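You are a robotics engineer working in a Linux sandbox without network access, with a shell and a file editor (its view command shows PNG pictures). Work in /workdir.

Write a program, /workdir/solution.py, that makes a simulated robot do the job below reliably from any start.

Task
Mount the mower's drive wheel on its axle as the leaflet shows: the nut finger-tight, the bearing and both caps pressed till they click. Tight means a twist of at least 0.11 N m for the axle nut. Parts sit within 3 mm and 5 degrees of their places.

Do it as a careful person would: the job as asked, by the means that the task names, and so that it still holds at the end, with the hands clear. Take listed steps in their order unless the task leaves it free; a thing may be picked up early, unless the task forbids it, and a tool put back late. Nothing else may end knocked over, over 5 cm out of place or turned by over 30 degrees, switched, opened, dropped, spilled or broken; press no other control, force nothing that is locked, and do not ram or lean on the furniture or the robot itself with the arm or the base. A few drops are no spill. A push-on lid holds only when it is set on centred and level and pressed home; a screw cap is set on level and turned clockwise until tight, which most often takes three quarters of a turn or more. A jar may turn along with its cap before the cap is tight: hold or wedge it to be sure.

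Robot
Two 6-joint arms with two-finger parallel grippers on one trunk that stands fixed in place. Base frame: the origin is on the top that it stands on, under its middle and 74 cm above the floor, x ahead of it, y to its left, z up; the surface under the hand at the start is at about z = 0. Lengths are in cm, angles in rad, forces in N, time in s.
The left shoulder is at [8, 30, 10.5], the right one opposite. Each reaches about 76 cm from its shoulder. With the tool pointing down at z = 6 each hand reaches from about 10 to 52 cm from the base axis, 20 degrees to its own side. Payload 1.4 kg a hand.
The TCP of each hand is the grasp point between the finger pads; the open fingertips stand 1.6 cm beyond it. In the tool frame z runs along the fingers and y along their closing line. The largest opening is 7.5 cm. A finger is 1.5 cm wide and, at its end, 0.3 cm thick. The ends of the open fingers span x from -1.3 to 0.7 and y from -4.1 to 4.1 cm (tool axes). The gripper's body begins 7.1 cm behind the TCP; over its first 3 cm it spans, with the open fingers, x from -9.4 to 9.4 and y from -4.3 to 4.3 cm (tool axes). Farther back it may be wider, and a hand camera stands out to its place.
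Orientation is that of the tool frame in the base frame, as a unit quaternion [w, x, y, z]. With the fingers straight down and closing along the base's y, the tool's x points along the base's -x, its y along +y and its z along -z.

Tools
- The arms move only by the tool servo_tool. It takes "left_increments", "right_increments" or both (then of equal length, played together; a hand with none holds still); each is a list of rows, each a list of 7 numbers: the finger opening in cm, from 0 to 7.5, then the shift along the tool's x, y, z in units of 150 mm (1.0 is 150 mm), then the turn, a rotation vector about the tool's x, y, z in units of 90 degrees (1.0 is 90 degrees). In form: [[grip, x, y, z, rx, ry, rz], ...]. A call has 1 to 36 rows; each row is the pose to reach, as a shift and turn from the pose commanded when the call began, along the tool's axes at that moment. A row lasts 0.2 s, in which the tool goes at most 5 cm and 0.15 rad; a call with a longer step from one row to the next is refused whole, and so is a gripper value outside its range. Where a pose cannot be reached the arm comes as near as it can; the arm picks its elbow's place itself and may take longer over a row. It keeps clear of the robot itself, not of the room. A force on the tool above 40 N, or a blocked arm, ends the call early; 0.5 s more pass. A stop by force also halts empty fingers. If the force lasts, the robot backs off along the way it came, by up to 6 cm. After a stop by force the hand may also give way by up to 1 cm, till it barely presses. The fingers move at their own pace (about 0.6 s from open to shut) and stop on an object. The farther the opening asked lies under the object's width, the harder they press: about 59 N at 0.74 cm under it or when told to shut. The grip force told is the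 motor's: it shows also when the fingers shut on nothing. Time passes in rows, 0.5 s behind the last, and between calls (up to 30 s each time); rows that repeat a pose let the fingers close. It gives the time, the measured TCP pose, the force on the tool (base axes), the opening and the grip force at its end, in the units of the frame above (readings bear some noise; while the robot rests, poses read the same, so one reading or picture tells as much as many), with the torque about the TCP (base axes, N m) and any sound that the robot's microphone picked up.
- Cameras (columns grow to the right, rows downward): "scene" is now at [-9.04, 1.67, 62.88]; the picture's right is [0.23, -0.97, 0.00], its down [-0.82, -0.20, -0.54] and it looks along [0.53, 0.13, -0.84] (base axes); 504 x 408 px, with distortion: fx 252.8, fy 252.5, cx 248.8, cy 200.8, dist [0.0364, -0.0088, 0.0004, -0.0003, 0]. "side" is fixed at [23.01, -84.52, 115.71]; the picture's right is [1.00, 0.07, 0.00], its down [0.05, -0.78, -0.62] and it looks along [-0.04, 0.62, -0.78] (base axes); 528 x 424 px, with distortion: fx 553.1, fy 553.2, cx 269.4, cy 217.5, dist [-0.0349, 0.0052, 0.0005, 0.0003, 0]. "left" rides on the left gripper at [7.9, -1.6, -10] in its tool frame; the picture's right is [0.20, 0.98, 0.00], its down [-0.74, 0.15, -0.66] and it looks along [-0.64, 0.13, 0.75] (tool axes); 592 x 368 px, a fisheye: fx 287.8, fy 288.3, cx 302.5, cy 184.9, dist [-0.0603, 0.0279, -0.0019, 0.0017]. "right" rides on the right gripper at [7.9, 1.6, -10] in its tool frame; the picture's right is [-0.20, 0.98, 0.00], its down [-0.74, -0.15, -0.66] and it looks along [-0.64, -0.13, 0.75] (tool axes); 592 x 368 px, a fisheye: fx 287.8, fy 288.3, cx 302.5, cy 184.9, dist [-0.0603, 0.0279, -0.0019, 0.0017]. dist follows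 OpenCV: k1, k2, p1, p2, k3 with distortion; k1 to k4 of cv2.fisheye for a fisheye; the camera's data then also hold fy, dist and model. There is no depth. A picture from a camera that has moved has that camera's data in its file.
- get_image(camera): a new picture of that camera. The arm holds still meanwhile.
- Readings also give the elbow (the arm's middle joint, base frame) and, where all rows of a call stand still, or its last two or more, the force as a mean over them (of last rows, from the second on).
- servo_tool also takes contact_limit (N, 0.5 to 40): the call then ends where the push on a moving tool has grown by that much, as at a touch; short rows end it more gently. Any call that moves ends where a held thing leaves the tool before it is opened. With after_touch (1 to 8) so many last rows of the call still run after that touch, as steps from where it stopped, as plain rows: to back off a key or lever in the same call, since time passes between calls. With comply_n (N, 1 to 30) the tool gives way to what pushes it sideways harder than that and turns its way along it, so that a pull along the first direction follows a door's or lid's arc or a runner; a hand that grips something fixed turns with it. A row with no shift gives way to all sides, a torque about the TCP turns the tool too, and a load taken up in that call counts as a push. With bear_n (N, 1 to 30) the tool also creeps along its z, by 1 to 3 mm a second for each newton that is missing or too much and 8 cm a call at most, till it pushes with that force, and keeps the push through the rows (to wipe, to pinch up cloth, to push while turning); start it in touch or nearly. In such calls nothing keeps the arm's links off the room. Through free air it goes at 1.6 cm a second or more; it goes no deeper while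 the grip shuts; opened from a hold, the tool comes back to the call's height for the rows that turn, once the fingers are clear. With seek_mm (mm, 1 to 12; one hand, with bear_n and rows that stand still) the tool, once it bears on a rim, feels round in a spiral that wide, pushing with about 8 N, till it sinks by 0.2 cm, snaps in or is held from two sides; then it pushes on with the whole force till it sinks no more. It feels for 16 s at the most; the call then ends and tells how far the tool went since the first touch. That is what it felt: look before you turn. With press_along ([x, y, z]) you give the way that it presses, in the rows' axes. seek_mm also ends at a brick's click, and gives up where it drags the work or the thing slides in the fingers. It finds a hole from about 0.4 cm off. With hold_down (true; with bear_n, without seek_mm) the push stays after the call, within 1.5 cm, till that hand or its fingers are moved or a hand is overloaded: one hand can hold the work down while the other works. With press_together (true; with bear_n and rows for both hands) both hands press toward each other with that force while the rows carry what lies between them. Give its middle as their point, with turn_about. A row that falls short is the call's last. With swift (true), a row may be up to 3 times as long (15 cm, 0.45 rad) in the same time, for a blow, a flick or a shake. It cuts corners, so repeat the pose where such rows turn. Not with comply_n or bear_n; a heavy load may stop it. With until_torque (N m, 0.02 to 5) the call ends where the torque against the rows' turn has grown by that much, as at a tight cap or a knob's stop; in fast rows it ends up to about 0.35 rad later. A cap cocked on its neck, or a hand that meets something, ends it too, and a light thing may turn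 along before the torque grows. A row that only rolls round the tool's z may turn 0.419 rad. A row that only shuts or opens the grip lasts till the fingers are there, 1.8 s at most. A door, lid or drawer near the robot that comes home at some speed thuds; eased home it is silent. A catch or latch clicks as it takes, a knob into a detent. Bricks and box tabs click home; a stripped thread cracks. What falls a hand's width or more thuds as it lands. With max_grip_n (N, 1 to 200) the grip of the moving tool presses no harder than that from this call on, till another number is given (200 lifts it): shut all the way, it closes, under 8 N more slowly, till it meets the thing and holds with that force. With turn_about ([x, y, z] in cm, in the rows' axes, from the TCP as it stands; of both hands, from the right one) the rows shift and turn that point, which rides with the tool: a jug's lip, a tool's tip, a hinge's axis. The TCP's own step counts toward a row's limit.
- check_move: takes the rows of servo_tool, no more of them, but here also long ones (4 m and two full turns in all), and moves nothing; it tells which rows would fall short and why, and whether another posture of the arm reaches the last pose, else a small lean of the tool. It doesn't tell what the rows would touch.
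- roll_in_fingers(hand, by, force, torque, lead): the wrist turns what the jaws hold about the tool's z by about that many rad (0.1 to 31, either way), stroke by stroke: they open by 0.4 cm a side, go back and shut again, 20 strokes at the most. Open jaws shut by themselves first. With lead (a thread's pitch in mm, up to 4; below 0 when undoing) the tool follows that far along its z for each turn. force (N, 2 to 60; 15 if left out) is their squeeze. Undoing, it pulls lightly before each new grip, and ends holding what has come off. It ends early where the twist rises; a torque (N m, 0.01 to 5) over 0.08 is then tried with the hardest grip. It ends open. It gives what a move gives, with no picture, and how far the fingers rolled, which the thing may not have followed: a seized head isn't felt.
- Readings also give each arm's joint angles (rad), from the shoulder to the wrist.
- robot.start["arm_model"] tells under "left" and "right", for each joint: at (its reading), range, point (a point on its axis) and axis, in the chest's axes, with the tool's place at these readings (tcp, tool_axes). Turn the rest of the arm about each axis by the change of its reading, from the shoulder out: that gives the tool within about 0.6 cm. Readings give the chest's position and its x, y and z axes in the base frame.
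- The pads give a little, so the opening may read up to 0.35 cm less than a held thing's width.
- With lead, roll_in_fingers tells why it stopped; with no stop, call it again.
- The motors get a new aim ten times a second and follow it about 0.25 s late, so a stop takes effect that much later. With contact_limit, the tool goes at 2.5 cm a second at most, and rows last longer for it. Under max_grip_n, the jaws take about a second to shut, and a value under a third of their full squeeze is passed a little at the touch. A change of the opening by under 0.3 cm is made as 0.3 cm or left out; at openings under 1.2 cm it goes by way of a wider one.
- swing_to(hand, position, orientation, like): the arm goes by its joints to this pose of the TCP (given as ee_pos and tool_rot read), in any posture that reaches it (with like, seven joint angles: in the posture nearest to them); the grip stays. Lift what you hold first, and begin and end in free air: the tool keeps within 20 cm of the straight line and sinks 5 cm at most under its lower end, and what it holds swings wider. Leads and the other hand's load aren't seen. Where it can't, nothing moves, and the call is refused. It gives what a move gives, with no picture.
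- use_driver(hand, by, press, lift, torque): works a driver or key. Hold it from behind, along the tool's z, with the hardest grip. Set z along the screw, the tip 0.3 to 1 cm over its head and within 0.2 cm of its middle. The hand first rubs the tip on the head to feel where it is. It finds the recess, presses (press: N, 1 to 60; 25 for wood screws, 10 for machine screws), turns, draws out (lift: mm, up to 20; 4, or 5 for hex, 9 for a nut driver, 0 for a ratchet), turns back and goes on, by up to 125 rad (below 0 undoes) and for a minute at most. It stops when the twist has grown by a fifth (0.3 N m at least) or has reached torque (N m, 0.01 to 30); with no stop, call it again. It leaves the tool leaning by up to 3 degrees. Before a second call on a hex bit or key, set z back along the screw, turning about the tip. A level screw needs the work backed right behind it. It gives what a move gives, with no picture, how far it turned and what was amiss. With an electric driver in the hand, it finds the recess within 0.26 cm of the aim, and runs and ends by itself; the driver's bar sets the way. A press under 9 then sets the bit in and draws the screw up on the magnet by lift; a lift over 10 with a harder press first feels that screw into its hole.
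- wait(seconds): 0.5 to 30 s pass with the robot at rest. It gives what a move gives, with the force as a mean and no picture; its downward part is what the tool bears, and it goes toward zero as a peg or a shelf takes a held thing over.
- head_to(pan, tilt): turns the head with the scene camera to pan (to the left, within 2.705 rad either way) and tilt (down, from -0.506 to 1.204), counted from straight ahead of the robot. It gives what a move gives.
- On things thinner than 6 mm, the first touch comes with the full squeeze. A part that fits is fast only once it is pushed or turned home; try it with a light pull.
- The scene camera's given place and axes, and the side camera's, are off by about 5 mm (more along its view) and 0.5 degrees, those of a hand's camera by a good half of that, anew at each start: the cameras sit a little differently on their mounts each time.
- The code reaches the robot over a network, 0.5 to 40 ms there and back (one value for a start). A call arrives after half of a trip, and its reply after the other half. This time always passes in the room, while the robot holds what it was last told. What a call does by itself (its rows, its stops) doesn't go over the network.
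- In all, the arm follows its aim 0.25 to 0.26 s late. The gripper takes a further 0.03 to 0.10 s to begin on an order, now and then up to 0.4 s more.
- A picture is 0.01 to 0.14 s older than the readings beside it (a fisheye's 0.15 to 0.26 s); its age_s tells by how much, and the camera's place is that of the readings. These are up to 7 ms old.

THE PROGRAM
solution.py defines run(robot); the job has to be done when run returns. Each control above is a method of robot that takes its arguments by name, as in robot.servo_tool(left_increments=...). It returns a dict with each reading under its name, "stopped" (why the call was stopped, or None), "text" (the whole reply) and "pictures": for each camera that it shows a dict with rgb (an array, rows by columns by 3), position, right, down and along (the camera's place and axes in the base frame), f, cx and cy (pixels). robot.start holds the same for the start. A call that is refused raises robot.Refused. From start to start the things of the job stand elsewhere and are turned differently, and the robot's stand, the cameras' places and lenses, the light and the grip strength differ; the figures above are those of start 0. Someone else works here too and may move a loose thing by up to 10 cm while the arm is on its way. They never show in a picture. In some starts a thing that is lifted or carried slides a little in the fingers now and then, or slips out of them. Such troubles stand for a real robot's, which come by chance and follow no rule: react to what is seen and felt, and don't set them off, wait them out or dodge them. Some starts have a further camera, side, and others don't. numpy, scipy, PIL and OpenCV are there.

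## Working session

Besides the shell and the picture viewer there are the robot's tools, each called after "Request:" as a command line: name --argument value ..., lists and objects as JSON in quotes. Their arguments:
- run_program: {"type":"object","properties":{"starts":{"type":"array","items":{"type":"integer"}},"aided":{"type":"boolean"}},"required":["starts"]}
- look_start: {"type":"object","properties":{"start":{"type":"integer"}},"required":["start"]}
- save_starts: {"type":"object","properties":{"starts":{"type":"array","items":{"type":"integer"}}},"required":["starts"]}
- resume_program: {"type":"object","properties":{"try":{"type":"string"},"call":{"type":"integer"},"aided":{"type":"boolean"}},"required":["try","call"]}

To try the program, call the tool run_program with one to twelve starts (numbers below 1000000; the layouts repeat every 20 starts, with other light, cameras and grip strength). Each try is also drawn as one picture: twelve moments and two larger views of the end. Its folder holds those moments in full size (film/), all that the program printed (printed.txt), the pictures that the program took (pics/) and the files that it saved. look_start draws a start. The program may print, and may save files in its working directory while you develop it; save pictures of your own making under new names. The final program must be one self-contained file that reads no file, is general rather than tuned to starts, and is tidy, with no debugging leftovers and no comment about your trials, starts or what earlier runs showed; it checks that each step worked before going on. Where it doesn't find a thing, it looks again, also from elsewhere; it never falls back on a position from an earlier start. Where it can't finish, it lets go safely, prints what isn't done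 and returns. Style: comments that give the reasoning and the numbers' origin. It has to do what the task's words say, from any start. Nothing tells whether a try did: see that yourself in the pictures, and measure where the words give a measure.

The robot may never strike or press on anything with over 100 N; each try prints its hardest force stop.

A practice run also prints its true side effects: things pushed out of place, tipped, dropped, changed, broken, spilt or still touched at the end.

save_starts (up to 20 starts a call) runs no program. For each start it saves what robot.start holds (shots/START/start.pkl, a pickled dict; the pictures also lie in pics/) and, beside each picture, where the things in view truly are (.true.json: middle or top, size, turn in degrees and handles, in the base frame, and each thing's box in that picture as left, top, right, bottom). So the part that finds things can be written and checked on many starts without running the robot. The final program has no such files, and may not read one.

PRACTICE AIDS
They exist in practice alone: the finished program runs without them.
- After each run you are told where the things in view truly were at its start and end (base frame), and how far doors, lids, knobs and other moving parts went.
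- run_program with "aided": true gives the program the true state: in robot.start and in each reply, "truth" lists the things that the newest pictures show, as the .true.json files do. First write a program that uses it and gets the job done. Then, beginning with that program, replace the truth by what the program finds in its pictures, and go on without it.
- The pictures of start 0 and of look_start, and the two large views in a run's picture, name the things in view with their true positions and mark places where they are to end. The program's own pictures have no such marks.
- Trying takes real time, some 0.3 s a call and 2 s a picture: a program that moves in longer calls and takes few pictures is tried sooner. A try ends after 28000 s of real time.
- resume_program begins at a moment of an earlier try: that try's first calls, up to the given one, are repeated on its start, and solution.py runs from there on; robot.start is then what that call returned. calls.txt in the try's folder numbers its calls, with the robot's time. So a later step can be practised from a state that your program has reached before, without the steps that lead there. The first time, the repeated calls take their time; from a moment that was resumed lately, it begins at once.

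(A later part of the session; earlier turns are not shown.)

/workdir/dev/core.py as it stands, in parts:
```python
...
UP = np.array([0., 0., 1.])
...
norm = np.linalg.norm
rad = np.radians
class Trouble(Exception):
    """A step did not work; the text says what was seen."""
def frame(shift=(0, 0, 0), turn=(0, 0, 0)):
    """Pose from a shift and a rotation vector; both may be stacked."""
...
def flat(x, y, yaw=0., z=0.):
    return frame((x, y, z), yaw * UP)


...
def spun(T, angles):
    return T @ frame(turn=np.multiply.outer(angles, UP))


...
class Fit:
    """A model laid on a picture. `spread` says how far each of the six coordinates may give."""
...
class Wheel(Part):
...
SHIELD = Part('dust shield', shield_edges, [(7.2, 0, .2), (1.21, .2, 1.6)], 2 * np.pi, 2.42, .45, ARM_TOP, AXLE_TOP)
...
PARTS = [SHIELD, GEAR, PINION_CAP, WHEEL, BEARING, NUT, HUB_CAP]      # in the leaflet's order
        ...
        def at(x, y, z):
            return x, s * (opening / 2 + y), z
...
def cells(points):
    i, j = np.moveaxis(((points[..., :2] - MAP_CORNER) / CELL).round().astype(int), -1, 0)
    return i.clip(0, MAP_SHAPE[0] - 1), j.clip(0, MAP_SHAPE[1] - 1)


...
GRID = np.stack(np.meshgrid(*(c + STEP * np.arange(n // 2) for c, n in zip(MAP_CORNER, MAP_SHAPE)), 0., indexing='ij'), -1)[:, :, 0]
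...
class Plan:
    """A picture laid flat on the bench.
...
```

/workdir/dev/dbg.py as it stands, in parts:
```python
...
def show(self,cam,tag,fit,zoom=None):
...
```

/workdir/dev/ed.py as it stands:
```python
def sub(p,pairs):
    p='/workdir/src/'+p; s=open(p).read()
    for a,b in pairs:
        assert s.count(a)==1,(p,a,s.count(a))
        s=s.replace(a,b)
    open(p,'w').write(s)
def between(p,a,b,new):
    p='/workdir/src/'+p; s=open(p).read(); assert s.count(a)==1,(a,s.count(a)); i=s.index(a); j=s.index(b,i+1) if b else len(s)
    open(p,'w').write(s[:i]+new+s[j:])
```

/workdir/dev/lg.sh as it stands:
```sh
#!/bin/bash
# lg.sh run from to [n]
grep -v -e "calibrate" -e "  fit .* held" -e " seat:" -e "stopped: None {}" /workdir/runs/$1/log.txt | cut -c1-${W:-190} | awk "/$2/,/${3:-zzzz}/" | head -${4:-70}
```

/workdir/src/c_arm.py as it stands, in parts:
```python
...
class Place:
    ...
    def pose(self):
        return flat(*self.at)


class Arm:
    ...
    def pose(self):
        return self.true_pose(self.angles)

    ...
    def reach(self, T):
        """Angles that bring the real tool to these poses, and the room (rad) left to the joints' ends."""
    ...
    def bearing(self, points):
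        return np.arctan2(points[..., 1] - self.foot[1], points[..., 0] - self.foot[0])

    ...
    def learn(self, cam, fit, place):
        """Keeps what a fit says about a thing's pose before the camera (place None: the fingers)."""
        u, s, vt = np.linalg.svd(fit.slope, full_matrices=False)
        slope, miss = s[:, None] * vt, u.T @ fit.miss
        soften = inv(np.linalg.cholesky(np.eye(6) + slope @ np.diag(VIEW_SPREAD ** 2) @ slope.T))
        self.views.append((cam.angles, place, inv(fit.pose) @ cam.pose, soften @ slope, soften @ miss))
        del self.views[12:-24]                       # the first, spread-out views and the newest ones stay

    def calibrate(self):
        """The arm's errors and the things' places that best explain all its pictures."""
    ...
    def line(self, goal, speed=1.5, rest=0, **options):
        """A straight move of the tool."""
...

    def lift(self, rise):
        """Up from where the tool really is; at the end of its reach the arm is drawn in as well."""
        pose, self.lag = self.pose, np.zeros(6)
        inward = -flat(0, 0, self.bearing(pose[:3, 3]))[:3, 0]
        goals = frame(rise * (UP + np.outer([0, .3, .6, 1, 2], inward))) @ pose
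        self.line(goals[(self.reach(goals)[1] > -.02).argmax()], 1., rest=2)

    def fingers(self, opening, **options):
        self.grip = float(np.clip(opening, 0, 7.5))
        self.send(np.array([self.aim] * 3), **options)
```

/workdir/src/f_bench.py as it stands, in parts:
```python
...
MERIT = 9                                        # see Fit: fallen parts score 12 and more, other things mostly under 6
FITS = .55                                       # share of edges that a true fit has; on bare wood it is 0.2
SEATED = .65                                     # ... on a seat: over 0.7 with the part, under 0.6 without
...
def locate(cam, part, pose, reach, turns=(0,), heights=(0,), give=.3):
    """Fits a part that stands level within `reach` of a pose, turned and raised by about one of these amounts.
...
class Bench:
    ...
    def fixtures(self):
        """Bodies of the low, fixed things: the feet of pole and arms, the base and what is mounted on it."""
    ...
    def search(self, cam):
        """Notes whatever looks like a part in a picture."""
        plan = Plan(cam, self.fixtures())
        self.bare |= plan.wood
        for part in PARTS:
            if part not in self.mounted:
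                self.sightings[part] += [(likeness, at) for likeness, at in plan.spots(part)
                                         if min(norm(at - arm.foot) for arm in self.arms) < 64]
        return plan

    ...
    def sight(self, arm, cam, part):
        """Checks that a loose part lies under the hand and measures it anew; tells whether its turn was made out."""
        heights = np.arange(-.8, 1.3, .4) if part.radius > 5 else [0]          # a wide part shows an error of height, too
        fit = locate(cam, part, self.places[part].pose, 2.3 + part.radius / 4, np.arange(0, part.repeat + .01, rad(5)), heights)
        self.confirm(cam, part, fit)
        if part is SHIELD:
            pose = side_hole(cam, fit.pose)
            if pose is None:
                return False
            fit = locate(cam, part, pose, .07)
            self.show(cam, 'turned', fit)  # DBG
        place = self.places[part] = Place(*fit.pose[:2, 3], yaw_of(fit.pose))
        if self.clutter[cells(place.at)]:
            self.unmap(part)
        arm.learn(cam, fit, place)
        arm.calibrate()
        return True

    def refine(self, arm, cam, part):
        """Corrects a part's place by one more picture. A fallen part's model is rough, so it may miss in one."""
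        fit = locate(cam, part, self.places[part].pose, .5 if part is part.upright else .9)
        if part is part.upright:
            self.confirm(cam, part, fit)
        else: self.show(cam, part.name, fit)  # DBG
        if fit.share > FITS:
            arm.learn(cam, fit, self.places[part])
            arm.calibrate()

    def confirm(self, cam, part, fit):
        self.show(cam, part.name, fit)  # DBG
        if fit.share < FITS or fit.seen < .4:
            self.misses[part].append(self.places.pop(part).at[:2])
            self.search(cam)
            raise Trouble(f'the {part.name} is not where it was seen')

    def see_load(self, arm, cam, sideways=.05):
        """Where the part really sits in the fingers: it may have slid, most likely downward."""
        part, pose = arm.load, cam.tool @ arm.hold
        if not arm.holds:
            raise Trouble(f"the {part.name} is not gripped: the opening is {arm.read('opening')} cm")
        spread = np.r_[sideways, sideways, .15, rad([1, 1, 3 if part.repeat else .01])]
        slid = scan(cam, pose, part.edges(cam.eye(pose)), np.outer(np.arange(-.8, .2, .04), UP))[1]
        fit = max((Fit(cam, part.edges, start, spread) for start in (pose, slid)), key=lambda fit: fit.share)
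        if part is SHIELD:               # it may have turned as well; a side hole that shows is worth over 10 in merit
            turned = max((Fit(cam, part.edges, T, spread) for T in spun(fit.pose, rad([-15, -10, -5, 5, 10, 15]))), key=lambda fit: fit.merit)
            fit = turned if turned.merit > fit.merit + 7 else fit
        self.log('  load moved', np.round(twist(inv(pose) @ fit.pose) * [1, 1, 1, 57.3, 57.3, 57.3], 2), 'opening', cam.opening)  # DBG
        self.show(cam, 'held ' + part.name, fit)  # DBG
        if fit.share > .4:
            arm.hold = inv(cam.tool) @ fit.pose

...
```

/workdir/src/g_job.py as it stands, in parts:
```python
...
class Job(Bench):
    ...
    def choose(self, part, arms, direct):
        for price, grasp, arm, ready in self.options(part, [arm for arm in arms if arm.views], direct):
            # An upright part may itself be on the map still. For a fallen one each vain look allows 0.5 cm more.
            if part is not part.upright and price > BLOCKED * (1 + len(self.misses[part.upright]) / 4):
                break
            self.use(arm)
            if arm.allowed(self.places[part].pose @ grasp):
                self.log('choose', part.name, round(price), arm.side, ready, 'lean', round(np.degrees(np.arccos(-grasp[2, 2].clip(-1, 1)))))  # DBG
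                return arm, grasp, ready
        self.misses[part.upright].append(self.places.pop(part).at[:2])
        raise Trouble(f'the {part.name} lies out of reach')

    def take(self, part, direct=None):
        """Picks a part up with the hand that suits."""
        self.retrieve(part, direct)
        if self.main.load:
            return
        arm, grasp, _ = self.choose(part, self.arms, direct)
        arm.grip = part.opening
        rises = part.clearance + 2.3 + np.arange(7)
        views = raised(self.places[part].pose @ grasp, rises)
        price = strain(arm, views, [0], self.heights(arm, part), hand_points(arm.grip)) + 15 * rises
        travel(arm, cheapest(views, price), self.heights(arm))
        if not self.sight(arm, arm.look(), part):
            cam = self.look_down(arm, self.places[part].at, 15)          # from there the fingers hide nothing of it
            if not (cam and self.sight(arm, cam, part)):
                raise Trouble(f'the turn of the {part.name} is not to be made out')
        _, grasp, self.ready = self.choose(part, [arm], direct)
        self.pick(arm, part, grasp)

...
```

```bash
cd /workdir; python3 - <<'E'
import sys; sys.path.insert(0,'dev')
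from ed import *
between('c_arm.py','    def lift(','    def fingers','''    def lift(self, rise):
        """Up from where the tool really is. Where a joint ends before that, the arm is drawn in as well, or rises less."""
        pose, self.lag = self.pose, np.zeros(6)
        ways = UP - np.outer([0, .3, .6, 1, 2], flat(0, 0, self.bearing(pose[:3, 3]))[:3, 0])
        goals = frame(rise * np.r_[ways, ways / 2, ways / 4]) @ pose
        reached = self.reach(goals)[1] > -.02
        if reached.any():
            self.line(goals[reached.argmax()], 1., rest=2)

''')
sub('f_bench.py',[
("FITS = .55                                       # share of edges that a true fit has; on bare wood it is 0.2",
 "FITS = .58                                       # share of edges that agree: over 0.6 on the part, up to 0.55 on other things"),
('''        """Notes whatever looks like a part in a picture."""
        plan = Plan(cam, self.fixtures())
        self.bare |= plan.wood
        for part in PARTS:
            if part not in self.mounted:
''','''        """Notes whatever looks like a part in a picture, and forgets what has given way to bare wood."""
        plan = Plan(cam, self.fixtures())
        self.bare |= plan.wood
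        close = plan.wood & (norm(GRID - plan.eye, axis=-1) < 30)        # from farther off a small part may blur into it
        gone = cv2.erode(np.uint8(close), np.ones((11, 11))).repeat(2, 0).repeat(2, 1)
        for part in PARTS:
            if part not in self.mounted:
                self.sightings[part] = [s for s in self.sightings[part] if not gone[cells(s[1])]]
'''),
('''        """Checks that a loose part lies under the hand and measures it anew; tells whether its turn was made out."""
''','''        """Measures a loose part under the hand anew; tells whether it was there and its turn was made out."""
'''),
('''        self.confirm(cam, part, fit)
        if part is SHIELD:
''','''        self.show(cam, part.name, fit)  # DBG
        if fit.share < FITS or fit.seen < .4:
            self.search(cam)
            return False
        if part is SHIELD:
'''),
])
between('f_bench.py','    def refine(','    def see_load','''    def refine(self, arm, cam, part):
        """Corrects a part's place by one more picture. A fallen part's model is rough, so it may miss in one."""
        fit = locate(cam, part, self.places[part].pose, .5 if part is part.upright else .9)
        self.show(cam, part.name, fit)  # DBG
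        if fit.share > FITS and fit.seen > .4:
            arm.learn(cam, fit, self.places[part])
            arm.calibrate()
        elif part is part.upright:
            self.search(cam)
            self.give_up(part, 'is no longer under the hand')

    def give_up(self, part, why):
        """Drops the belief in a part's place, so that the next attempt looks for it afresh."""
        self.misses[part.upright].append(self.places.pop(part).at[:2])
        raise Trouble(f'the {part.name} {why}')

''')
sub('g_job.py',[
('''        self.misses[part.upright].append(self.places.pop(part).at[:2])
        raise Trouble(f'the {part.name} lies out of reach')
''','''        self.give_up(part, 'lies out of reach')
'''),
('''                raise Trouble(f'the turn of the {part.name} is not to be made out')
''','''                self.give_up(part, 'is not to be made out where it was seen')
'''),
])
E
python3 build.py; grep -n "confirm" src/*.py; sed -n '/def take(/,/def retrieve/p' src/g_job.py; awk 'length>138' src/*.py | grep -v DBG
```

```text
    def take(self, part, direct=None):
        """Picks a part up with the hand that suits."""
        self.retrieve(part, direct)
        if self.main.load:
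            return
        arm, grasp, _ = self.choose(part, self.arms, direct)
        arm.grip = part.opening
        rises = part.clearance + 2.3 + np.arange(7)
        views = raised(self.places[part].pose @ grasp, rises)
        price = strain(arm, views, [0], self.heights(arm, part), hand_points(arm.grip)) + 15 * rises
        travel(arm, cheapest(views, price), self.heights(arm))
        if not self.sight(arm, arm.look(), part):
            cam = self.look_down(arm, self.places[part].at, 15)          # from there the fingers hide nothing of it
            if not (cam and self.sight(arm, cam, part)):
                self.give_up(part, 'is not to be made out where it was seen')
        _, grasp, self.ready = self.choose(part, [arm], direct)
        self.pick(arm, part, grasp)

    def retrieve(self, part, direct):
            turned = max((Fit(cam, part.edges, T, spread) for T in spun(fit.pose, rad([-15, -10, -5, 5, 10, 15]))), key=lambda fit: fit.merit)
```

```bash
cd /workdir; python3 - <<'E'
import sys; sys.path.insert(0,'dev')
from ed import *
sub('f_bench.py',[('''            turned = max((Fit(cam, part.edges, T, spread) for T in spun(fit.pose, rad([-15, -10, -5, 5, 10, 15]))), key=lambda fit: fit.merit)
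''','''            starts = spun(fit.pose, rad([-15, -10, -5, 5, 10, 15]))
            turned = max((Fit(cam, part.edges, start, spread) for start in starts), key=lambda fit: fit.merit)
''')])
E
python3 build.py; cp dev/drv_full.py solution.py
```

```text
(no output)
```

Request:
run_program --starts '[1032,1036,1037,1038,1039,1040,1041,1042,1043,1052]'

```text
start 1032: the program ran to its end; ended at 1000 s after 540 calls; force stops 0; side effects: none; picture: runs/048_start1032/film.png
truly, at the start (base frame, cm): dust shield middle [33.1, -43.4, 0.8], turned 94.0 degrees; pinion gear middle [36.2, -28.5, 0.7], turned 23.0 degrees; drive wheel middle [22.4, 5.1, 2.2], turned -124.0 degrees; pinion cap middle [20.0, -28.1, 0.5], turned 73.0 degrees; wheel bearing middle [25.1, -24.9, 0.6], turned -153.0 degrees; axle nut middle [15.7, -60.9, 0.6], turned -33.0 degrees; hub cap middle [57.1, -54.0, 1.5], turned -47.0 degrees; paint can middle [66.0, 34.0, 7.9], turned -70.0 degrees; wheel leaflet middle [57.6, -3.9, 13.3], turned -71.0 degrees
truly, at the end (base frame, cm): dust shield middle [31.5, -14.0, 3.1], turned -90.0 degrees; pinion gear middle [36.5, -14.0, 3.3], turned -80.0 degrees; drive wheel middle [31.5, -14.0, 4.9], turned -116.0 degrees; pinion cap middle [36.5, -14.0, 4.5], turned 153.0 degrees; wheel bearing middle [31.5, -14.0, 6.7], turned -122.0 degrees; axle nut middle [31.5, -14.0, 8.0], turned 167.0 degrees; hub cap middle [31.5, -14.0, 7.6], turned 12.0 degrees; insulator block middle [30.7, -79.3, 0.7], turned -82.0 degrees; paint can middle [66.0, 34.0, 7.9], turned -70.0 degrees
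Trouble: the pinion gear is not to be made out where it was seen
Trouble: the pinion gear is no longer under the hand
The drive wheel is mounted.

start 1036: the program ran to its end; ended at 852 s after 450 calls; force stops 0; side effects: none; picture: runs/048_start1036/film.png
truly, at the start (base frame, cm): dust shield middle [39.1, -5.2, 0.8], turned -120.0 degrees; pinion gear middle [35.7, -21.8, 0.7], turned -75.0 degrees; drive wheel middle [30.9, 46.9, 2.2], turned 114.0 degrees; pinion cap middle [21.3, -19.3, 0.5], turned -153.0 degrees; wheel bearing middle [15.4, -19.1, 0.6], turned 173.0 degrees; axle nut middle [48.3, 20.0, 0.6], turned 135.0 degrees; hub cap middle [11.9, 2.6, 1.5], turned -56.0 degrees; carburetor middle [40.7, -39.5, 2.6], turned -102.0 degrees; insulator block middle [30.7, -39.3, 0.7], turned -82.0 degrees; wheel leaflet middle [62.7, 35.4, 13.3], turned -90.0 degrees; carburetor gasket middle [37.0, -50.0, 1.5], turned -90.0 degrees; spacer plate middle [43.5, -50.0, 1.6], turned -90.0 degrees; gasket stand middle [37.0, -50.0, 0.7], turned -90.0 degrees; port gasket middle [30.5, -50.0, 1.5], turned -90.0 degrees; hank of rope middle [69.0, -23.0, 4.4], turned -84.0 degrees
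truly, at the end (base frame, cm): dust shield middle [31.5, 26.1, 3.1], turned -91.0 degrees; pinion gear middle [36.5, 26.0, 3.3], turned 27.0 degrees; drive wheel middle [31.5, 26.0, 4.9], turned 74.0 degrees; pinion cap middle [36.5, 26.0, 4.5], turned -83.0 degrees; wheel bearing middle [31.5, 26.0, 6.7], turned -59.0 degrees; axle nut middle [31.5, 26.0, 8.0], turned -171.0 degrees; hub cap middle [31.5, 26.0, 7.6], turned -25.0 degrees; port gasket middle [30.5, -50.0, 1.5], turned -90.0 degrees; insulator block middle [30.7, -39.3, 0.7], turned -82.0 degrees; carburetor gasket middle [37.0, -50.0, 1.5], turned -90.0 degrees; gasket stand middle [37.0, -50.0, 0.7], turned -90.0 degrees; carburetor middle [40.7, -39.5, 2.6], turned -102.0 degrees; spacer plate middle [43.5, -50.0, 1.6], turned -90.0 degrees
Trouble: something keeps the left hand from [ 21.8 -19.5   1.8]
The drive wheel is mounted.

start 1037: the program ran to its end; ended at 941 s after 492 calls; force stops 0; side effects: none; picture: runs/048_start1037/film.png
truly, at the start (base frame, cm): dust shield middle [29.4, -4.9, 0.8], turned 79.0 degrees; pinion gear middle [19.9, -19.2, 0.7], turned 142.0 degrees; drive wheel middle [29.1, 49.4, 2.2], turned -80.0 degrees; pinion cap middle [40.4, -18.1, 0.5], turned 10.0 degrees; wheel bearing middle [41.9, 12.5, 0.6], turned -81.0 degrees; axle nut middle [13.9, -19.4, 0.6], turned -114.0 degrees; hub cap middle [6.5, 8.4, 1.5], turned -158.0 degrees; hank of rope middle [59.0, -33.0, 4.4], turned -84.0 degrees; wheel leaflet middle [55.9, 15.0, 13.3], turned -90.0 degrees; carburetor middle [30.7, -49.5, 2.6], turned -102.0 degrees; insulator block middle [20.7, -49.3, 0.7], turned -82.0 degrees; spacer plate middle [33.5, -60.0,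 1.6], turned -90.0 degrees; carburetor gasket middle [27.0, -60.0, 1.5], turned -90.0 degrees; gasket stand middle [27.0, -60.0, 0.7], turned -90.0 degrees; paint can middle [56.0, 64.0, 7.9], turned -70.0 degrees
truly, at the end (base frame, cm): dust shield middle [21.5, 16.1, 3.1], turned -90.0 degrees; pinion gear middle [26.5, 16.0, 3.3], turned 178.0 degrees; drive wheel middle [21.5, 16.0, 4.9], turned -170.0 degrees; wheel bearing middle [21.5, 16.0, 6.7], turned -11.0 degrees; axle nut middle [21.5, 16.0, 8.0], turned 39.0 degrees; hub cap middle [21.5, 16.0, 7.6], turned -73.0 degrees; insulator block middle [20.7, -49.3, 0.7], turned -82.0 degrees; port gasket middle [20.5, -60.0, 1.5], turned -90.0 degrees; carburetor gasket middle [27.0, -60.0, 1.5], turned -90.0 degrees; carburetor middle [30.7, -49.5, 2.6], turned -102.0 degrees; gasket stand middle [27.0, -60.0, 0.7], turned -90.0 degrees; spacer plate middle [33.5, -60.0, 1.6], turned -90.0 degrees
Trouble: the wheel bearing is not to be made out where it was seen
The drive wheel is mounted.

start 1038: the program ran to its end; ended at 973 s after 513 calls; force stops 0; side effects: none; picture: runs/048_start1038/film.png
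truly, at the start (base frame, cm): dust shield middle [45.5, -13.4, 0.8], turned -61.0 degrees; pinion gear middle [16.9, -28.4, 0.7], turned -61.0 degrees; drive wheel middle [28.0, 39.9, 2.2], turned -106.0 degrees; pinion cap middle [22.4, 4.9, 0.5], turned -146.0 degrees; wheel bearing middle [27.9, -11.8, 0.6], turned -86.0 degrees; axle nut middle [28.6, 1.3, 0.6], turned 90.0 degrees; hub cap middle [50.5, -34.0, 1.5], turned -178.0 degrees; wheel leaflet middle [57.7, 25.8, 13.3], turned -106.0 degrees; carburetor middle [40.7, -49.5, 2.6], turned -102.0 degrees; insulator block middle [30.7, -49.3, 0.7], turned -82.0 degrees; hank of rope middle [69.0, -33.0, 4.4], turned -84.0 degrees; carburetor gasket middle [37.0, -60.0, 1.5], turned -90.0 degrees; spacer plate middle [43.5, -60.0, 1.6], turned -90.0 degrees; gasket stand middle [37.0, -60.0, 0.7], turned -90.0 degrees; port gasket middle [30.5, -60.0, 1.5], turned -90.0 degrees; paint can middle [66.0, 64.0, 7.9], turned -70.0 degrees
truly, at the end (base frame, cm): dust shield middle [31.5, 16.0, 3.1], turned -90.0 degrees; drive wheel middle [31.5, 16.0, 4.9], turned -146.0 degrees; pinion cap middle [36.5, 16.0, 4.5], turned -96.0 degrees; wheel bearing middle [31.5, 16.0, 6.7], turned -117.0 degrees; axle nut middle [31.5, 16.0, 8.0], turned -70.0 degrees; hub cap middle [31.5, 16.0, 7.6], turned -58.0 degrees; insulator block middle [30.7, -49.3, 0.7], turned -82.0 degrees; port gasket middle [30.5, -60.0, 1.5], turned -90.0 degrees; carburetor gasket middle [37.0, -60.0, 1.5], turned -90.0 degrees; gasket stand middle [37.0, -60.0, 0.7], turned -90.0 degrees; carburetor middle [40.7, -49.5, 2.6], turned -102.0 degrees; spacer plate middle [43.5, -60.0, 1.6], turned -90.0 degrees
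The drive wheel is mounted.

start 1039: the program ran to its end; ended at 315 s after 512 calls; force stops 0; side effects: wh bearing is still touched; picture: runs/048_start1039/film.png
truly, at the start (base frame, cm): dust shield middle [31.2, -10.9, 0.8], turned -60.0 degrees; pinion gear middle [17.4, 0.5, 0.7], turned 73.0 degrees; drive wheel middle [26.4, 45.4, 2.2], turned 130.0 degrees; pinion cap middle [32.9, 4.7, 0.5], turned 175.0 degrees; wheel bearing middle [0.9, -9.8, 0.6], turned 141.0 degrees; axle nut middle [8.9, -5.5, 0.6], turned -29.0 degrees; hub cap middle [34.2, -29.0, 1.5], turned -150.0 degrees; wheel leaflet middle [54.7, 15.3, 13.3], turned -92.0 degrees; hank of rope middle [59.0, -33.0, 4.4], turned -84.0 degrees; carburetor middle [30.7, -49.5, 2.6], turned -102.0 degrees; insulator block middle [20.7, -49.3, 0.7], turned -82.0 degrees; spacer plate middle [33.5, -60.0, 1.6], turned -90.0 degrees; carburetor gasket middle [27.0, -60.0, 1.5], turned -90.0 degrees; gasket stand middle [27.0, -60.0, 0.7], turned -90.0 degrees; paint can middle [56.0, 64.0, 7.9], turned -70.0 degrees
truly, at the end (base frame, cm): dust shield middle [21.5, 16.1, 3.1], turned -90.0 degrees; pinion gear middle [26.5, 16.0, 3.3], turned 135.0 degrees; drive wheel middle [21.5, 16.0, 4.9], turned 60.0 degrees; pinion cap middle [26.5, 16.0, 4.5], turned 145.0 degrees; wheel bearing middle [2.3, -10.6, 6.1], turned 140.0 degrees; axle nut middle [8.9, -5.5, 0.6], turned -29.0 degrees; hub cap middle [34.2, -29.0, 1.5], turned -150.0 degrees; insulator block middle [20.7, -49.3, 0.7], turned -82.0 degrees
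Trouble: there is no room to put the wheel bearing down
Trouble: there is no room to put the wheel bearing down
Trouble: there is no room to put the wheel bearing down
Trouble: there is no room to put the wheel bearing down
Trouble: there is no room to put the wheel bearing down
Trouble: there is no room to put the wheel bearing down
Trouble: there is no room to put the wheel bearing down
Trouble: there is no room to put the wheel bearing down
Trouble: there is no room to put the wheel bearing down
Stopped: 9 attempts at one step have failed
The hands could not be put away: there is no room to put the wheel bearing down
Not mounted: wheel bearing, axle nut, hub cap

start 1040: the program ran to its end; ended at 890 s after 467 calls; force stops 0; side effects: none; picture: runs/048_start1040/film.png
truly, at the start (base frame, cm): dust shield middle [43.4, -21.3, 0.8], turned -85.0 degrees; pinion gear middle [36.3, 16.4, 0.7], turned 13.0 degrees; drive wheel middle [29.0, 44.9, 2.2], turned -28.0 degrees; pinion cap middle [28.9, -14.9, 0.5], turned 43.0 degrees; wheel bearing middle [42.4, 3.8, 0.6], turned 32.0 degrees; axle nut middle [30.4, -35.9, 0.6], turned 153.0 degrees; hub cap middle [11.6, -3.9, 1.5], turned 25.0 degrees; wheel leaflet middle [57.9, 20.5, 13.3], turned -84.0 degrees; carburetor middle [35.7, -49.5, 2.6], turned -102.0 degrees; hank of rope middle [64.0, -33.0, 4.4], turned -84.0 degrees; insulator block middle [25.7, -49.3, 0.7], turned -82.0 degrees; spacer plate middle [38.5, -60.0, 1.6], turned -90.0 degrees; carburetor gasket middle [32.0, -60.0, 1.5], turned -90.0 degrees; gasket stand middle [32.0, -60.0, 0.7], turned -90.0 degrees; port gasket middle [25.5, -60.0, 1.5], turned -90.0 degrees; paint can middle [61.0, 64.0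, 7.9], turned -70.0 degrees
truly, at the end (base frame, cm): dust shield middle [26.5, 16.0, 3.1], turned -91.0 degrees; pinion gear middle [31.5, 16.0, 3.3], turned -20.0 degrees; drive wheel middle [26.5, 16.0, 4.9], turned -99.0 degrees; wheel bearing middle [26.5, 16.0, 6.7], turned 12.0 degrees; axle nut middle [26.5, 16.0, 8.0], turned 40.0 degrees; hub cap middle [26.5, 16.0, 7.6], turned 44.0 degrees; insulator block middle [25.7, -49.3, 0.7], turned -82.0 degrees; port gasket middle [25.5, -60.0, 1.5], turned -90.0 degrees; carburetor gasket middle [32.0, -60.0, 1.5], turned -90.0 degrees; gasket stand middle [32.0, -60.0, 0.7], turned -90.0 degrees; carburetor middle [35.7, -49.5, 2.6], turned -102.0 degrees; spacer plate middle [38.5, -60.0, 1.6], turned -90.0 degrees
Trouble: something keeps the left hand from [ 28.3 -14.4   1.8]
The drive wheel is mounted.

start 1041: the program ran to its end; ended at 839 s after 442 calls; force stops 0; side effects: none; picture: runs/048_start1041/film.png
truly, at the start (base frame, cm): dust shield middle [32.7, -5.4, 0.8], turned -83.0 degrees; pinion gear middle [45.9, 24.8, 0.7], turned 4.0 degrees; drive wheel middle [24.8, 53.2, 2.2], turned 34.0 degrees; pinion cap middle [23.0, 26.1, 0.5], turned 138.0 degrees; wheel bearing middle [16.9, 17.9, 0.6], turned -138.0 degrees; axle nut middle [13.7, -11.0, 0.6], turned 89.0 degrees; hub cap middle [48.9, -6.4, 1.5], turned -66.0 degrees; carburetor middle [40.7, -39.5, 2.6], turned -102.0 degrees; insulator block middle [30.7, -39.3, 0.7], turned -82.0 degrees; carburetor gasket middle [37.0, -50.0, 1.5], turned -90.0 degrees; wheel leaflet middle [63.1, 34.1, 13.3], turned -80.0 degrees; spacer plate middle [43.5, -50.0, 1.6], turned -90.0 degrees; gasket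 stand middle [37.0, -50.0, 0.7], turned -90.0 degrees; port gasket middle [30.5, -50.0, 1.5], turned -90.0 degrees; hank of rope middle [69.0, -23.0, 4.4], turned -84.0 degrees
truly, at the end (base frame, cm): dust shield middle [31.5, 26.1, 3.1], turned -89.0 degrees; pinion gear middle [36.5, 26.0, 3.3], turned 71.0 degrees; drive wheel middle [31.5, 26.0, 4.9], turned -26.0 degrees; pinion cap middle [36.5, 26.0, 4.5], turned -141.0 degrees; wheel bearing middle [31.5, 26.0, 6.7], turned 141.0 degrees; axle nut middle [31.5, 26.0, 8.0], turned -111.0 degrees; hub cap middle [31.5, 26.0, 7.6], turned 20.0 degrees; port gasket middle [30.5, -50.0, 1.5], turned -90.0 degrees; insulator block middle [30.7, -39.3, 0.7], turned -82.0 degrees; carburetor gasket middle [37.0, -50.0, 1.5], turned -90.0 degrees; gasket stand middle [37.0, -50.0, 0.7], turned -90.0 degrees; carburetor middle [40.7, -39.5, 2.6], turned -102.0 degrees; spacer plate middle [43.5, -50.0, 1.6], turned -90.0 degrees; air cleaner base middle [30.5, -87.0, 0.6], turned -86.0 degrees
The drive wheel is mounted.

start 1042: the program ran to its end; ended at 801 s after 408 calls; force stops 0; side effects: none; picture: runs/048_start1042/film.png
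truly, at the start (base frame, cm): dust shield middle [43.3, 15.3, 0.8], turned -74.0 degrees; pinion gear middle [17.3, 28.4, 0.7], turned 13.0 degrees; drive wheel middle [19.1, 62.4, 2.2], turned -138.0 degrees; pinion cap middle [25.6, 13.2, 0.5], turned -117.0 degrees; wheel bearing middle [22.3, 22.8, 0.6], turned -28.0 degrees; axle nut middle [23.7, -9.4, 0.6], turned 6.0 degrees; hub cap middle [18.4, 2.8, 1.5], turned -144.0 degrees; carburetor middle [40.7, -29.5, 2.6], turned -102.0 degrees; insulator block middle [30.7, -29.3, 0.7], turned -82.0 degrees; carburetor gasket middle [37.0, -40.0, 1.5], turned -90.0 degrees; spacer plate middle [43.5, -40.0, 1.6], turned -90.0 degrees; gasket stand middle [37.0, -40.0, 0.7], turned -90.0 degrees; port gasket middle [30.5, -40.0, 1.5], turned -90.0 degrees; wheel leaflet middle [64.5, 33.9, 13.3], turned -89.0 degrees; hank of rope middle [69.0, -13.0, 4.4], turned -84.0 degrees; carburetor leaflet middle [65.9, -63.0, 13.3], turned -90.0 degrees
truly, at the end (base frame, cm): dust shield middle [31.5, 36.0, 3.1], turned -90.0 degrees; pinion gear middle [36.5, 36.0, 3.3], turned -40.0 degrees; drive wheel middle [31.5, 36.0, 4.9], turned 172.0 degrees; pinion cap middle [36.5, 36.0, 4.5], turned -47.0 degrees; wheel bearing middle [31.5, 36.0, 6.7], turned -62.0 degrees; axle nut middle [31.5, 36.0, 8.0], turned 89.0 degrees; hub cap middle [31.5, 36.0, 7.6], turned -84.0 degrees; port gasket middle [30.5, -40.0, 1.5], turned -90.0 degrees; carburetor gasket middle [37.0, -40.0, 1.5], turned -90.0 degrees; gasket stand middle [37.0, -40.0, 0.7], turned -90.0 degrees; insulator block middle [30.7, -29.3, 0.7], turned -82.0 degrees; spacer plate middle [43.5, -40.0, 1.6], turned -90.0 degrees; air cleaner base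 middle [30.5, -77.0, 0.6], turned -86.0 degrees; carburetor middle [40.7, -29.5, 2.6], turned -102.0 degrees; foam pad middle [39.5, -77.0, 0.5], turned -85.0 degrees
Trouble: the wheel bearing is not to be made out where it was seen
The drive wheel is mounted.

start 1043: the program ran to its end; ended at 936 s after 496 calls; force stops 0; side effects: none; picture: runs/048_start1043/film.png
truly, at the start (base frame, cm): dust shield middle [35.9, -6.4, 0.8], turned 139.0 degrees; pinion gear middle [20.0, -0.7, 0.7], turned 26.0 degrees; drive wheel middle [37.2, 36.6, 2.2], turned 100.0 degrees; pinion cap middle [25.2, 10.6, 0.5], turned 125.0 degrees; wheel bearing middle [27.0, -22.4, 0.6], turned -172.0 degrees; axle nut middle [26.3, -36.9, 0.6], turned 123.0 degrees; hub cap middle [37.4, -27.9, 1.5], turned 105.0 degrees; carburetor middle [40.7, -49.5, 2.6], turned -102.0 degrees; insulator block middle [30.7, -49.3, 0.7], turned -82.0 degrees; hank of rope middle [69.0, -33.0, 4.4], turned -84.0 degrees; wheel leaflet middle [64.4, 10.0, 13.3], turned -95.0 degrees; carburetor gasket middle [37.0, -60.0, 1.5], turned -90.0 degrees; spacer plate middle [43.5, -60.0, 1.6], turned -90.0 degrees; gasket stand middle [37.0, -60.0, 0.7], turned -90.0 degrees; port gasket middle [30.5, -60.0, 1.5], turned -90.0 degrees; paint can middle [66.0, 64.0, 7.9], turned -70.0 degrees
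truly, at the end (base frame, cm): dust shield middle [31.6, 16.0, 3.1], turned -89.0 degrees; pinion gear middle [36.5, 16.0, 3.3], turned 61.0 degrees; drive wheel middle [31.5, 16.0, 4.9], turned 58.0 degrees; pinion cap middle [36.5, 16.0, 4.5], turned -112.0 degrees; wheel bearing middle [31.5, 16.0, 6.7], turned -33.0 degrees; axle nut middle [31.5, 16.0, 8.0], turned -10.0 degrees; hub cap middle [31.5, 16.0, 7.6], turned -96.0 degrees; insulator block middle [30.7, -49.3, 0.7], turned -82.0 degrees; port gasket middle [30.5, -60.0, 1.5], turned -90.0 degrees; carburetor gasket middle [37.0, -60.0, 1.5], turned -90.0 degrees; gasket stand middle [37.0, -60.0, 0.7], turned -90.0 degrees; carburetor middle [40.7, -49.5, 2.6], turned -102.0 degrees; spacer plate middle [43.5, -60.0, 1.6], turned -90.0 degrees
Trouble: the axle nut is not to be made out where it was seen
The drive wheel is mounted.

start 1052: the program ran to its end; ended at 825 s after 446 calls; force stops 0; side effects: none; picture: runs/048_start1052/film.png
truly, at the start (base frame, cm): dust shield middle [33.1, -43.4, 0.8], turned 94.0 degrees; pinion gear middle [36.2, -28.5, 0.7], turned 23.0 degrees; drive wheel middle [22.4, 5.1, 2.2], turned -124.0 degrees; pinion cap middle [20.0, -28.1, 0.5], turned 73.0 degrees; wheel bearing middle [25.1, -24.9, 0.6], turned -153.0 degrees; axle nut middle [15.7, -60.9, 0.6], turned -33.0 degrees; hub cap middle [57.1, -54.0, 1.5], turned -47.0 degrees; paint can middle [66.0, 34.0, 7.9], turned -70.0 degrees; wheel leaflet middle [57.6, -3.9, 13.3], turned -71.0 degrees
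truly, at the end (base frame, cm): dust shield middle [31.6, -14.0, 3.1], turned -91.0 degrees; pinion gear middle [36.5, -14.0, 3.3], turned 131.0 degrees; drive wheel middle [31.5, -14.0, 4.9], turned -153.0 degrees; pinion cap middle [36.5, -14.0, 4.5], turned 143.0 degrees; wheel bearing middle [31.5, -14.0, 6.7], turned -122.0 degrees; axle nut middle [31.5, -14.0, 8.0], turned 168.0 degrees; hub cap middle [31.5, -14.0, 7.6], turned 13.0 degrees; insulator block middle [30.7, -79.3, 0.7], turned -82.0 degrees; paint can middle [66.0, 34.0, 7.9], turned -70.0 degrees
The drive wheel is mounted.
```

```bash
cd /workdir; grep -n "believe\|TROUBLE\|choose\|saved" runs/048_start1039/log.txt | cut -c1-300; echo; W=230 dev/lg.sh 048_start1039 "saved before_wheel_bearing" "zzzz" 50
```

```text
4:[6 6s] believe {'dust shield': ([29.9, -11.4], 1.0), 'pinion gear': ([17.2, 0.0], 0.81), 'pinion cap': ([32.6, 4.0], 0.92), 'wheel bearing': ([0.4, -9.9], 0.87), 'axle nut': ([9.3, -6.4], 0.99), 'hub cap': ([34.8, -30.1], 0.97)}
6:[8 11s] believe {}
9:[11 20s] believe {}
15:[18 30s] believe {'drive wheel': ([25.7, 44.4], 0.9)}
65:[45 90s] believe {'dust shield': ([29.9, -11.4], 1.0), 'pinion gear': ([16.9, -0.3], 0.92), 'pinion cap': ([33.6, 3.5], 0.98), 'drive wheel': ([25.7, 44.4], 0.9), 'wheel bearing': ([0.4, -9.9], 0.87), 'axle nut': ([9.3, -6.4], 0.99), 'hub cap': ([34.2, -29.3], 0.97)}
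66:[45 90s] == saved surveyed at call 45 real 181
67:[45 90s] == saved before_dust_shield at call 45 real 185
68:[46 90s] choose dust shield 11 left True lean 16
73:[50 109s] choose dust shield 10 left True lean 16
113:[81 153s] == saved before_pinion_gear at call 81 real 262
114:[82 153s] choose pinion gear 9 left True lean 0
118:[85 156s] choose pinion gear 10 left True lean 0
152:[109 187s] == saved before_pinion_cap at call 109 real 313
153:[110 187s] choose pinion cap 6 left True lean 0
157:[113 190s] choose pinion cap 17 left True lean 0
195:[141 223s] == saved before_drive_wheel at call 141 real 366
196:[142 223s] choose drive wheel 6 left True lean 8
200:[145 227s] choose drive wheel 6 left True lean 8
237:[172 264s] == saved before_wheel_bearing at call 172 real 425
246:[180 271s] choose wheel bearing 33 right False lean 0
250:[185 282s] choose wheel bearing 24 right False lean 0
291:[224 293s] TROUBLE wheel bearing there is no room to put the wheel bearing down
322:[256 296s] TROUBLE wheel bearing there is no room to put the wheel bearing down
353:[288 298s] TROUBLE wheel bearing there is no room to put the wheel bearing down
384:[320 300s] TROUBLE wheel bearing there is no room to put the wheel bearing down
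415:[352 303s] TROUBLE wheel bearing there is no room to put the wheel bearing down
446:[384 305s] TROUBLE wheel bearing there is no room to put the wheel bearing down
477:[416 307s] TROUBLE wheel bearing there is no room to put the wheel bearing down
508:[448 310s] TROUBLE wheel bearing there is no room to put the wheel bearing down
539:[480 312s] TROUBLE wheel bearing there is no room to put the wheel bearing down

[172 264s] == saved before_wheel_bearing at call 172 real 425
[173 264s]    check left hand would fall short: row 7 (row 7: the arm would meet the robot's body; short by 3.5 cm and 0.0 rad; no clear posture reaches the last pose fro
[174 264s]    check left hand would fall short: row 7 (row 7: the arm would meet the robot's body; short by 3.4 cm and 0.0 rad; no clear posture reaches the last pose fro
[175 264s]    check left hand would fall short: row 7 (row 7: the arm would meet the robot's body; short by 3.5 cm and 0.0 rad; no clear posture reaches the last pose fro
[176 264s]    check left hand would fall short: row 7 (row 7: the arm would meet the robot's body; short by 3.4 cm and 0.0 rad; no clear posture reaches the last pose fro
[177 264s]    check left hand would fall short: row 7 (row 7: the arm would meet the robot's body; short by 3.3 cm and 0.0 rad; no clear posture reaches the last pose fro
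[178 264s]    check left hand would fall short: row 7 (row 7: the arm would meet the robot's body; short by 3.3 cm and 0.0 rad; no clear posture reaches the last pose fro
[178 264s]   travel left 50 [[21.0, 15.2, 13.5], [11.2, 49.3, 15.0], [11.2, 49.3, 15.0]]
[180 271s]    check right hand would fall short: row 4, 5, 6, 7 (row 4: joint 6 at its end (1 is at the shoulder); short by 4.6 cm and 2.321 rad; no clear posture reaches
[180 271s] choose wheel bearing 33 right False lean 0
[180 271s]   travel right 156 [[0.4, -9.9, 5.7]]
[184 282s]   fit 67 pic 49 wheel bearing: share 0.92 seen 1.00 [  0.57 -10.8   -0.16  -0.02   0.08   0.  ]
[185 282s] choose wheel bearing 24 right False lean 0
[185 282s]   travel right 19 [[0.3, -9.9, 5.8], [0.6, -10.8, 4.3], [0.6, -10.8, 4.3]]
[187 287s]   settled 0 [ 0.04  0.06  0.23 -0.28 -0.05  0.39] lag [0. 0. 0. 0. 0. 0.]
[188 287s]   fit 68 pic 50 wheel bearing: share 0.90 seen 1.00 [  0.56 -10.79  -0.1    0.15   0.15   0.01]
[190 290s]   settled 1 [ 0.03  0.06 -0.01 -0.11 -0.05 -0.09] lag [-2.2  4.6  4.8 -6.2 -0.9  1.6]
[192 291s]   load moved [ 0.07  0.01 -0.03  0.03 -0.18  0.  ] opening 3.06
[194 293s]   load moved [ 0.02  0.    0.01 -0.08 -0.18 -0.  ] opening 3.06
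[195 293s]    check right hand would fall short: row 1, 2, 3, 4, 5, 6, 7 (row 1: the arm would meet the robot's body; short by 3.1 cm and 0.524 rad; another posture of th
[196 293s]    check right hand would fall short: row 1, 2, 3, 4, 5, 6, 7 (row 1: the arm would meet the robot's body; short by 3.3 cm and 0.541 rad; another posture of th
[197 293s]    check right hand would fall short: row 1, 2, 3, 4, 5, 6, 7 (row 1: the arm would meet the robot's body; short by 3.1 cm and 0.576 rad; another posture of th
[198 293s]    check right hand would fall short: row 1, 2, 3, 4, 5, 6, 7 (row 1: the arm would meet the robot's body; short by 2.8 cm and 0.384 rad; another posture of th
[199 293s]    check right hand would fall short: row 1, 2, 3, 4, 5, 6, 7 (row 1: the arm would meet the robot's body; short by 2.5 cm and 0.157 rad; another posture of th
[200 293s]    check right hand would fall short: row 1, 2, 3, 4, 5 (row 1: the arm would meet the robot's body; short by 3.4 cm and 0.576 rad; another posture of the arm 
[201 293s]    check right hand would fall short: row 1, 2, 3, 4, 5, 6, 7 (row 1: the arm would meet the robot's body; short by 2.8 cm and 0.314 rad; another posture of th
[202 293s]    check right hand would fall short: row 1, 2, 3, 4, 5, 6, 7 (row 1: the arm would meet the robot's body; short by 2.9 cm and 0.367 rad; another posture of th
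[203 293s]    check right hand would fall short: row 1, 2, 3, 4, 5, 6, 7 (row 1: the arm would meet the robot's body; short by 3.2 cm and 0.628 rad; another posture of th
[204 293s]    check right hand would fall short: row 1, 2, 3, 4, 5, 6, 7 (row 1: the arm would meet the robot's body; short by 3.0 cm and 0.419 rad; another posture of th
[205 293s]    check right hand would fall short: row 1, 2, 3, 4, 5, 6, 7 (row 1: the arm would meet the robot's body; short by 3.7 cm and 0.506 rad; another posture of th
[206 293s]    check right hand would fall short: row 1, 2, 3, 4, 5, 6 (row 1: the arm would meet the robot's body; short by 3.6 cm and 0.541 rad; another posture of the a
[207 293s]    check right hand would fall short: row 1, 2, 3, 4, 5, 6, 7 (row 1: the arm would meet the robot's body; short by 3.4 cm and 0.628 rad; another posture of th
[208 293s]    check right hand would fall short: row 1, 2, 3, 4, 5, 6, 7 (row 1: the arm would meet the robot's body; short by 2.8 cm and 0.314 rad; another posture of th
[209 293s]    check right hand would fall short: row 1, 2, 3, 4, 5, 6, 7 (row 1: the arm would meet the robot's body; short by 3.1 cm and 0.471 rad; another posture of th
[210 293s]    check right hand would fall short: row 1, 2, 3, 4, 5 (row 1: the arm would meet the robot's body; short by 3.6 cm and 0.593 rad; another posture of the arm 
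[211 293s]    check right hand would fall short: row 1, 2, 3, 4, 5, 6, 7 (row 1: the arm would meet the robot's body; short by 3.2 cm and 0.314 rad; another posture of th
[212 293s]    check right hand would fall short: row 1, 2, 3, 4, 5, 6, 7 (row 1: the arm would meet the robot's body; short by 3.3 cm and 0.489 rad; another posture of th
[213 293s]    check right hand would fall short: row 1, 2, 3, 4, 5, 6, 7 (row 1: the arm would meet the robot's body; short by 2.4 cm and 0.105 rad; another posture of th
[214 293s]    check right hand would fall short: row 1, 2, 3, 4, 5, 6, 7 (row 1: the arm would meet the robot's body; short by 2.6 cm and 0.262 rad; another posture of th
[215 293s]    check right hand would fall short: row 1, 2, 3, 4, 5, 6, 7 (row 1: the arm would meet the robot's body; short by 3.2 cm and 0.524 rad; another posture of th
[216 293s]    check right hand would fall short: row 1, 2, 3, 4, 5, 6, 7 (row 1: the arm would meet the robot's body; short by 3.6 cm and 0.646 rad; another posture of th
[217 293s]    check right hand would fall short: row 1, 2, 3, 4, 5, 6, 7 (row 1: the arm would meet the robot's body; short by 3.0 cm and 0.436 rad; another posture of th
[218 293s]    check right hand would fall short: row 1, 2, 3, 4, 5, 6, 7 (row 1: the arm would meet the robot's body; short by 2.5 cm and 0.209 rad; another posture of th
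[219 293s]    check right hand would fall short: row 1, 2, 3, 4, 5, 6, 7 (row 1: the arm would meet the robot's body; short by 3.3 cm and 0.559 rad; another posture of th
[220 293s]    check right hand would fall short: row 1, 2, 3, 4, 5, 6, 7 (row 1: the arm would meet the robot's body; short by 3.5 cm and 0.314 rad; another posture of th
[221 293s]    check right hand would fall short: row 1, 2, 3, 4, 5, 6, 7 (row 1: the arm would meet the robot's body; short by 3.2 cm and 0.384 rad; another posture of th
[222 293s]    check right hand would fall short: row 1, 2, 3, 4, 5, 6, 7 (row 1: the arm would meet the robot's body; short by 3.0 cm and 0.489 rad; another posture of th
[223 293s]    check right hand would fall short: row 1, 2, 3, 4, 5, 6, 7 (row 1: the arm would meet the robot's body; short by 2.3 cm and 0.14 rad; another posture of the
[224 293s]    check right hand would fall short: row 1, 2, 3, 4, 5, 6, 7 (row 1: the arm would meet the robot's body; short by 2.7 cm and 0.262 rad; another posture of th
[224 293s] TROUBLE wheel bearing there is no room to put the wheel bearing down
```

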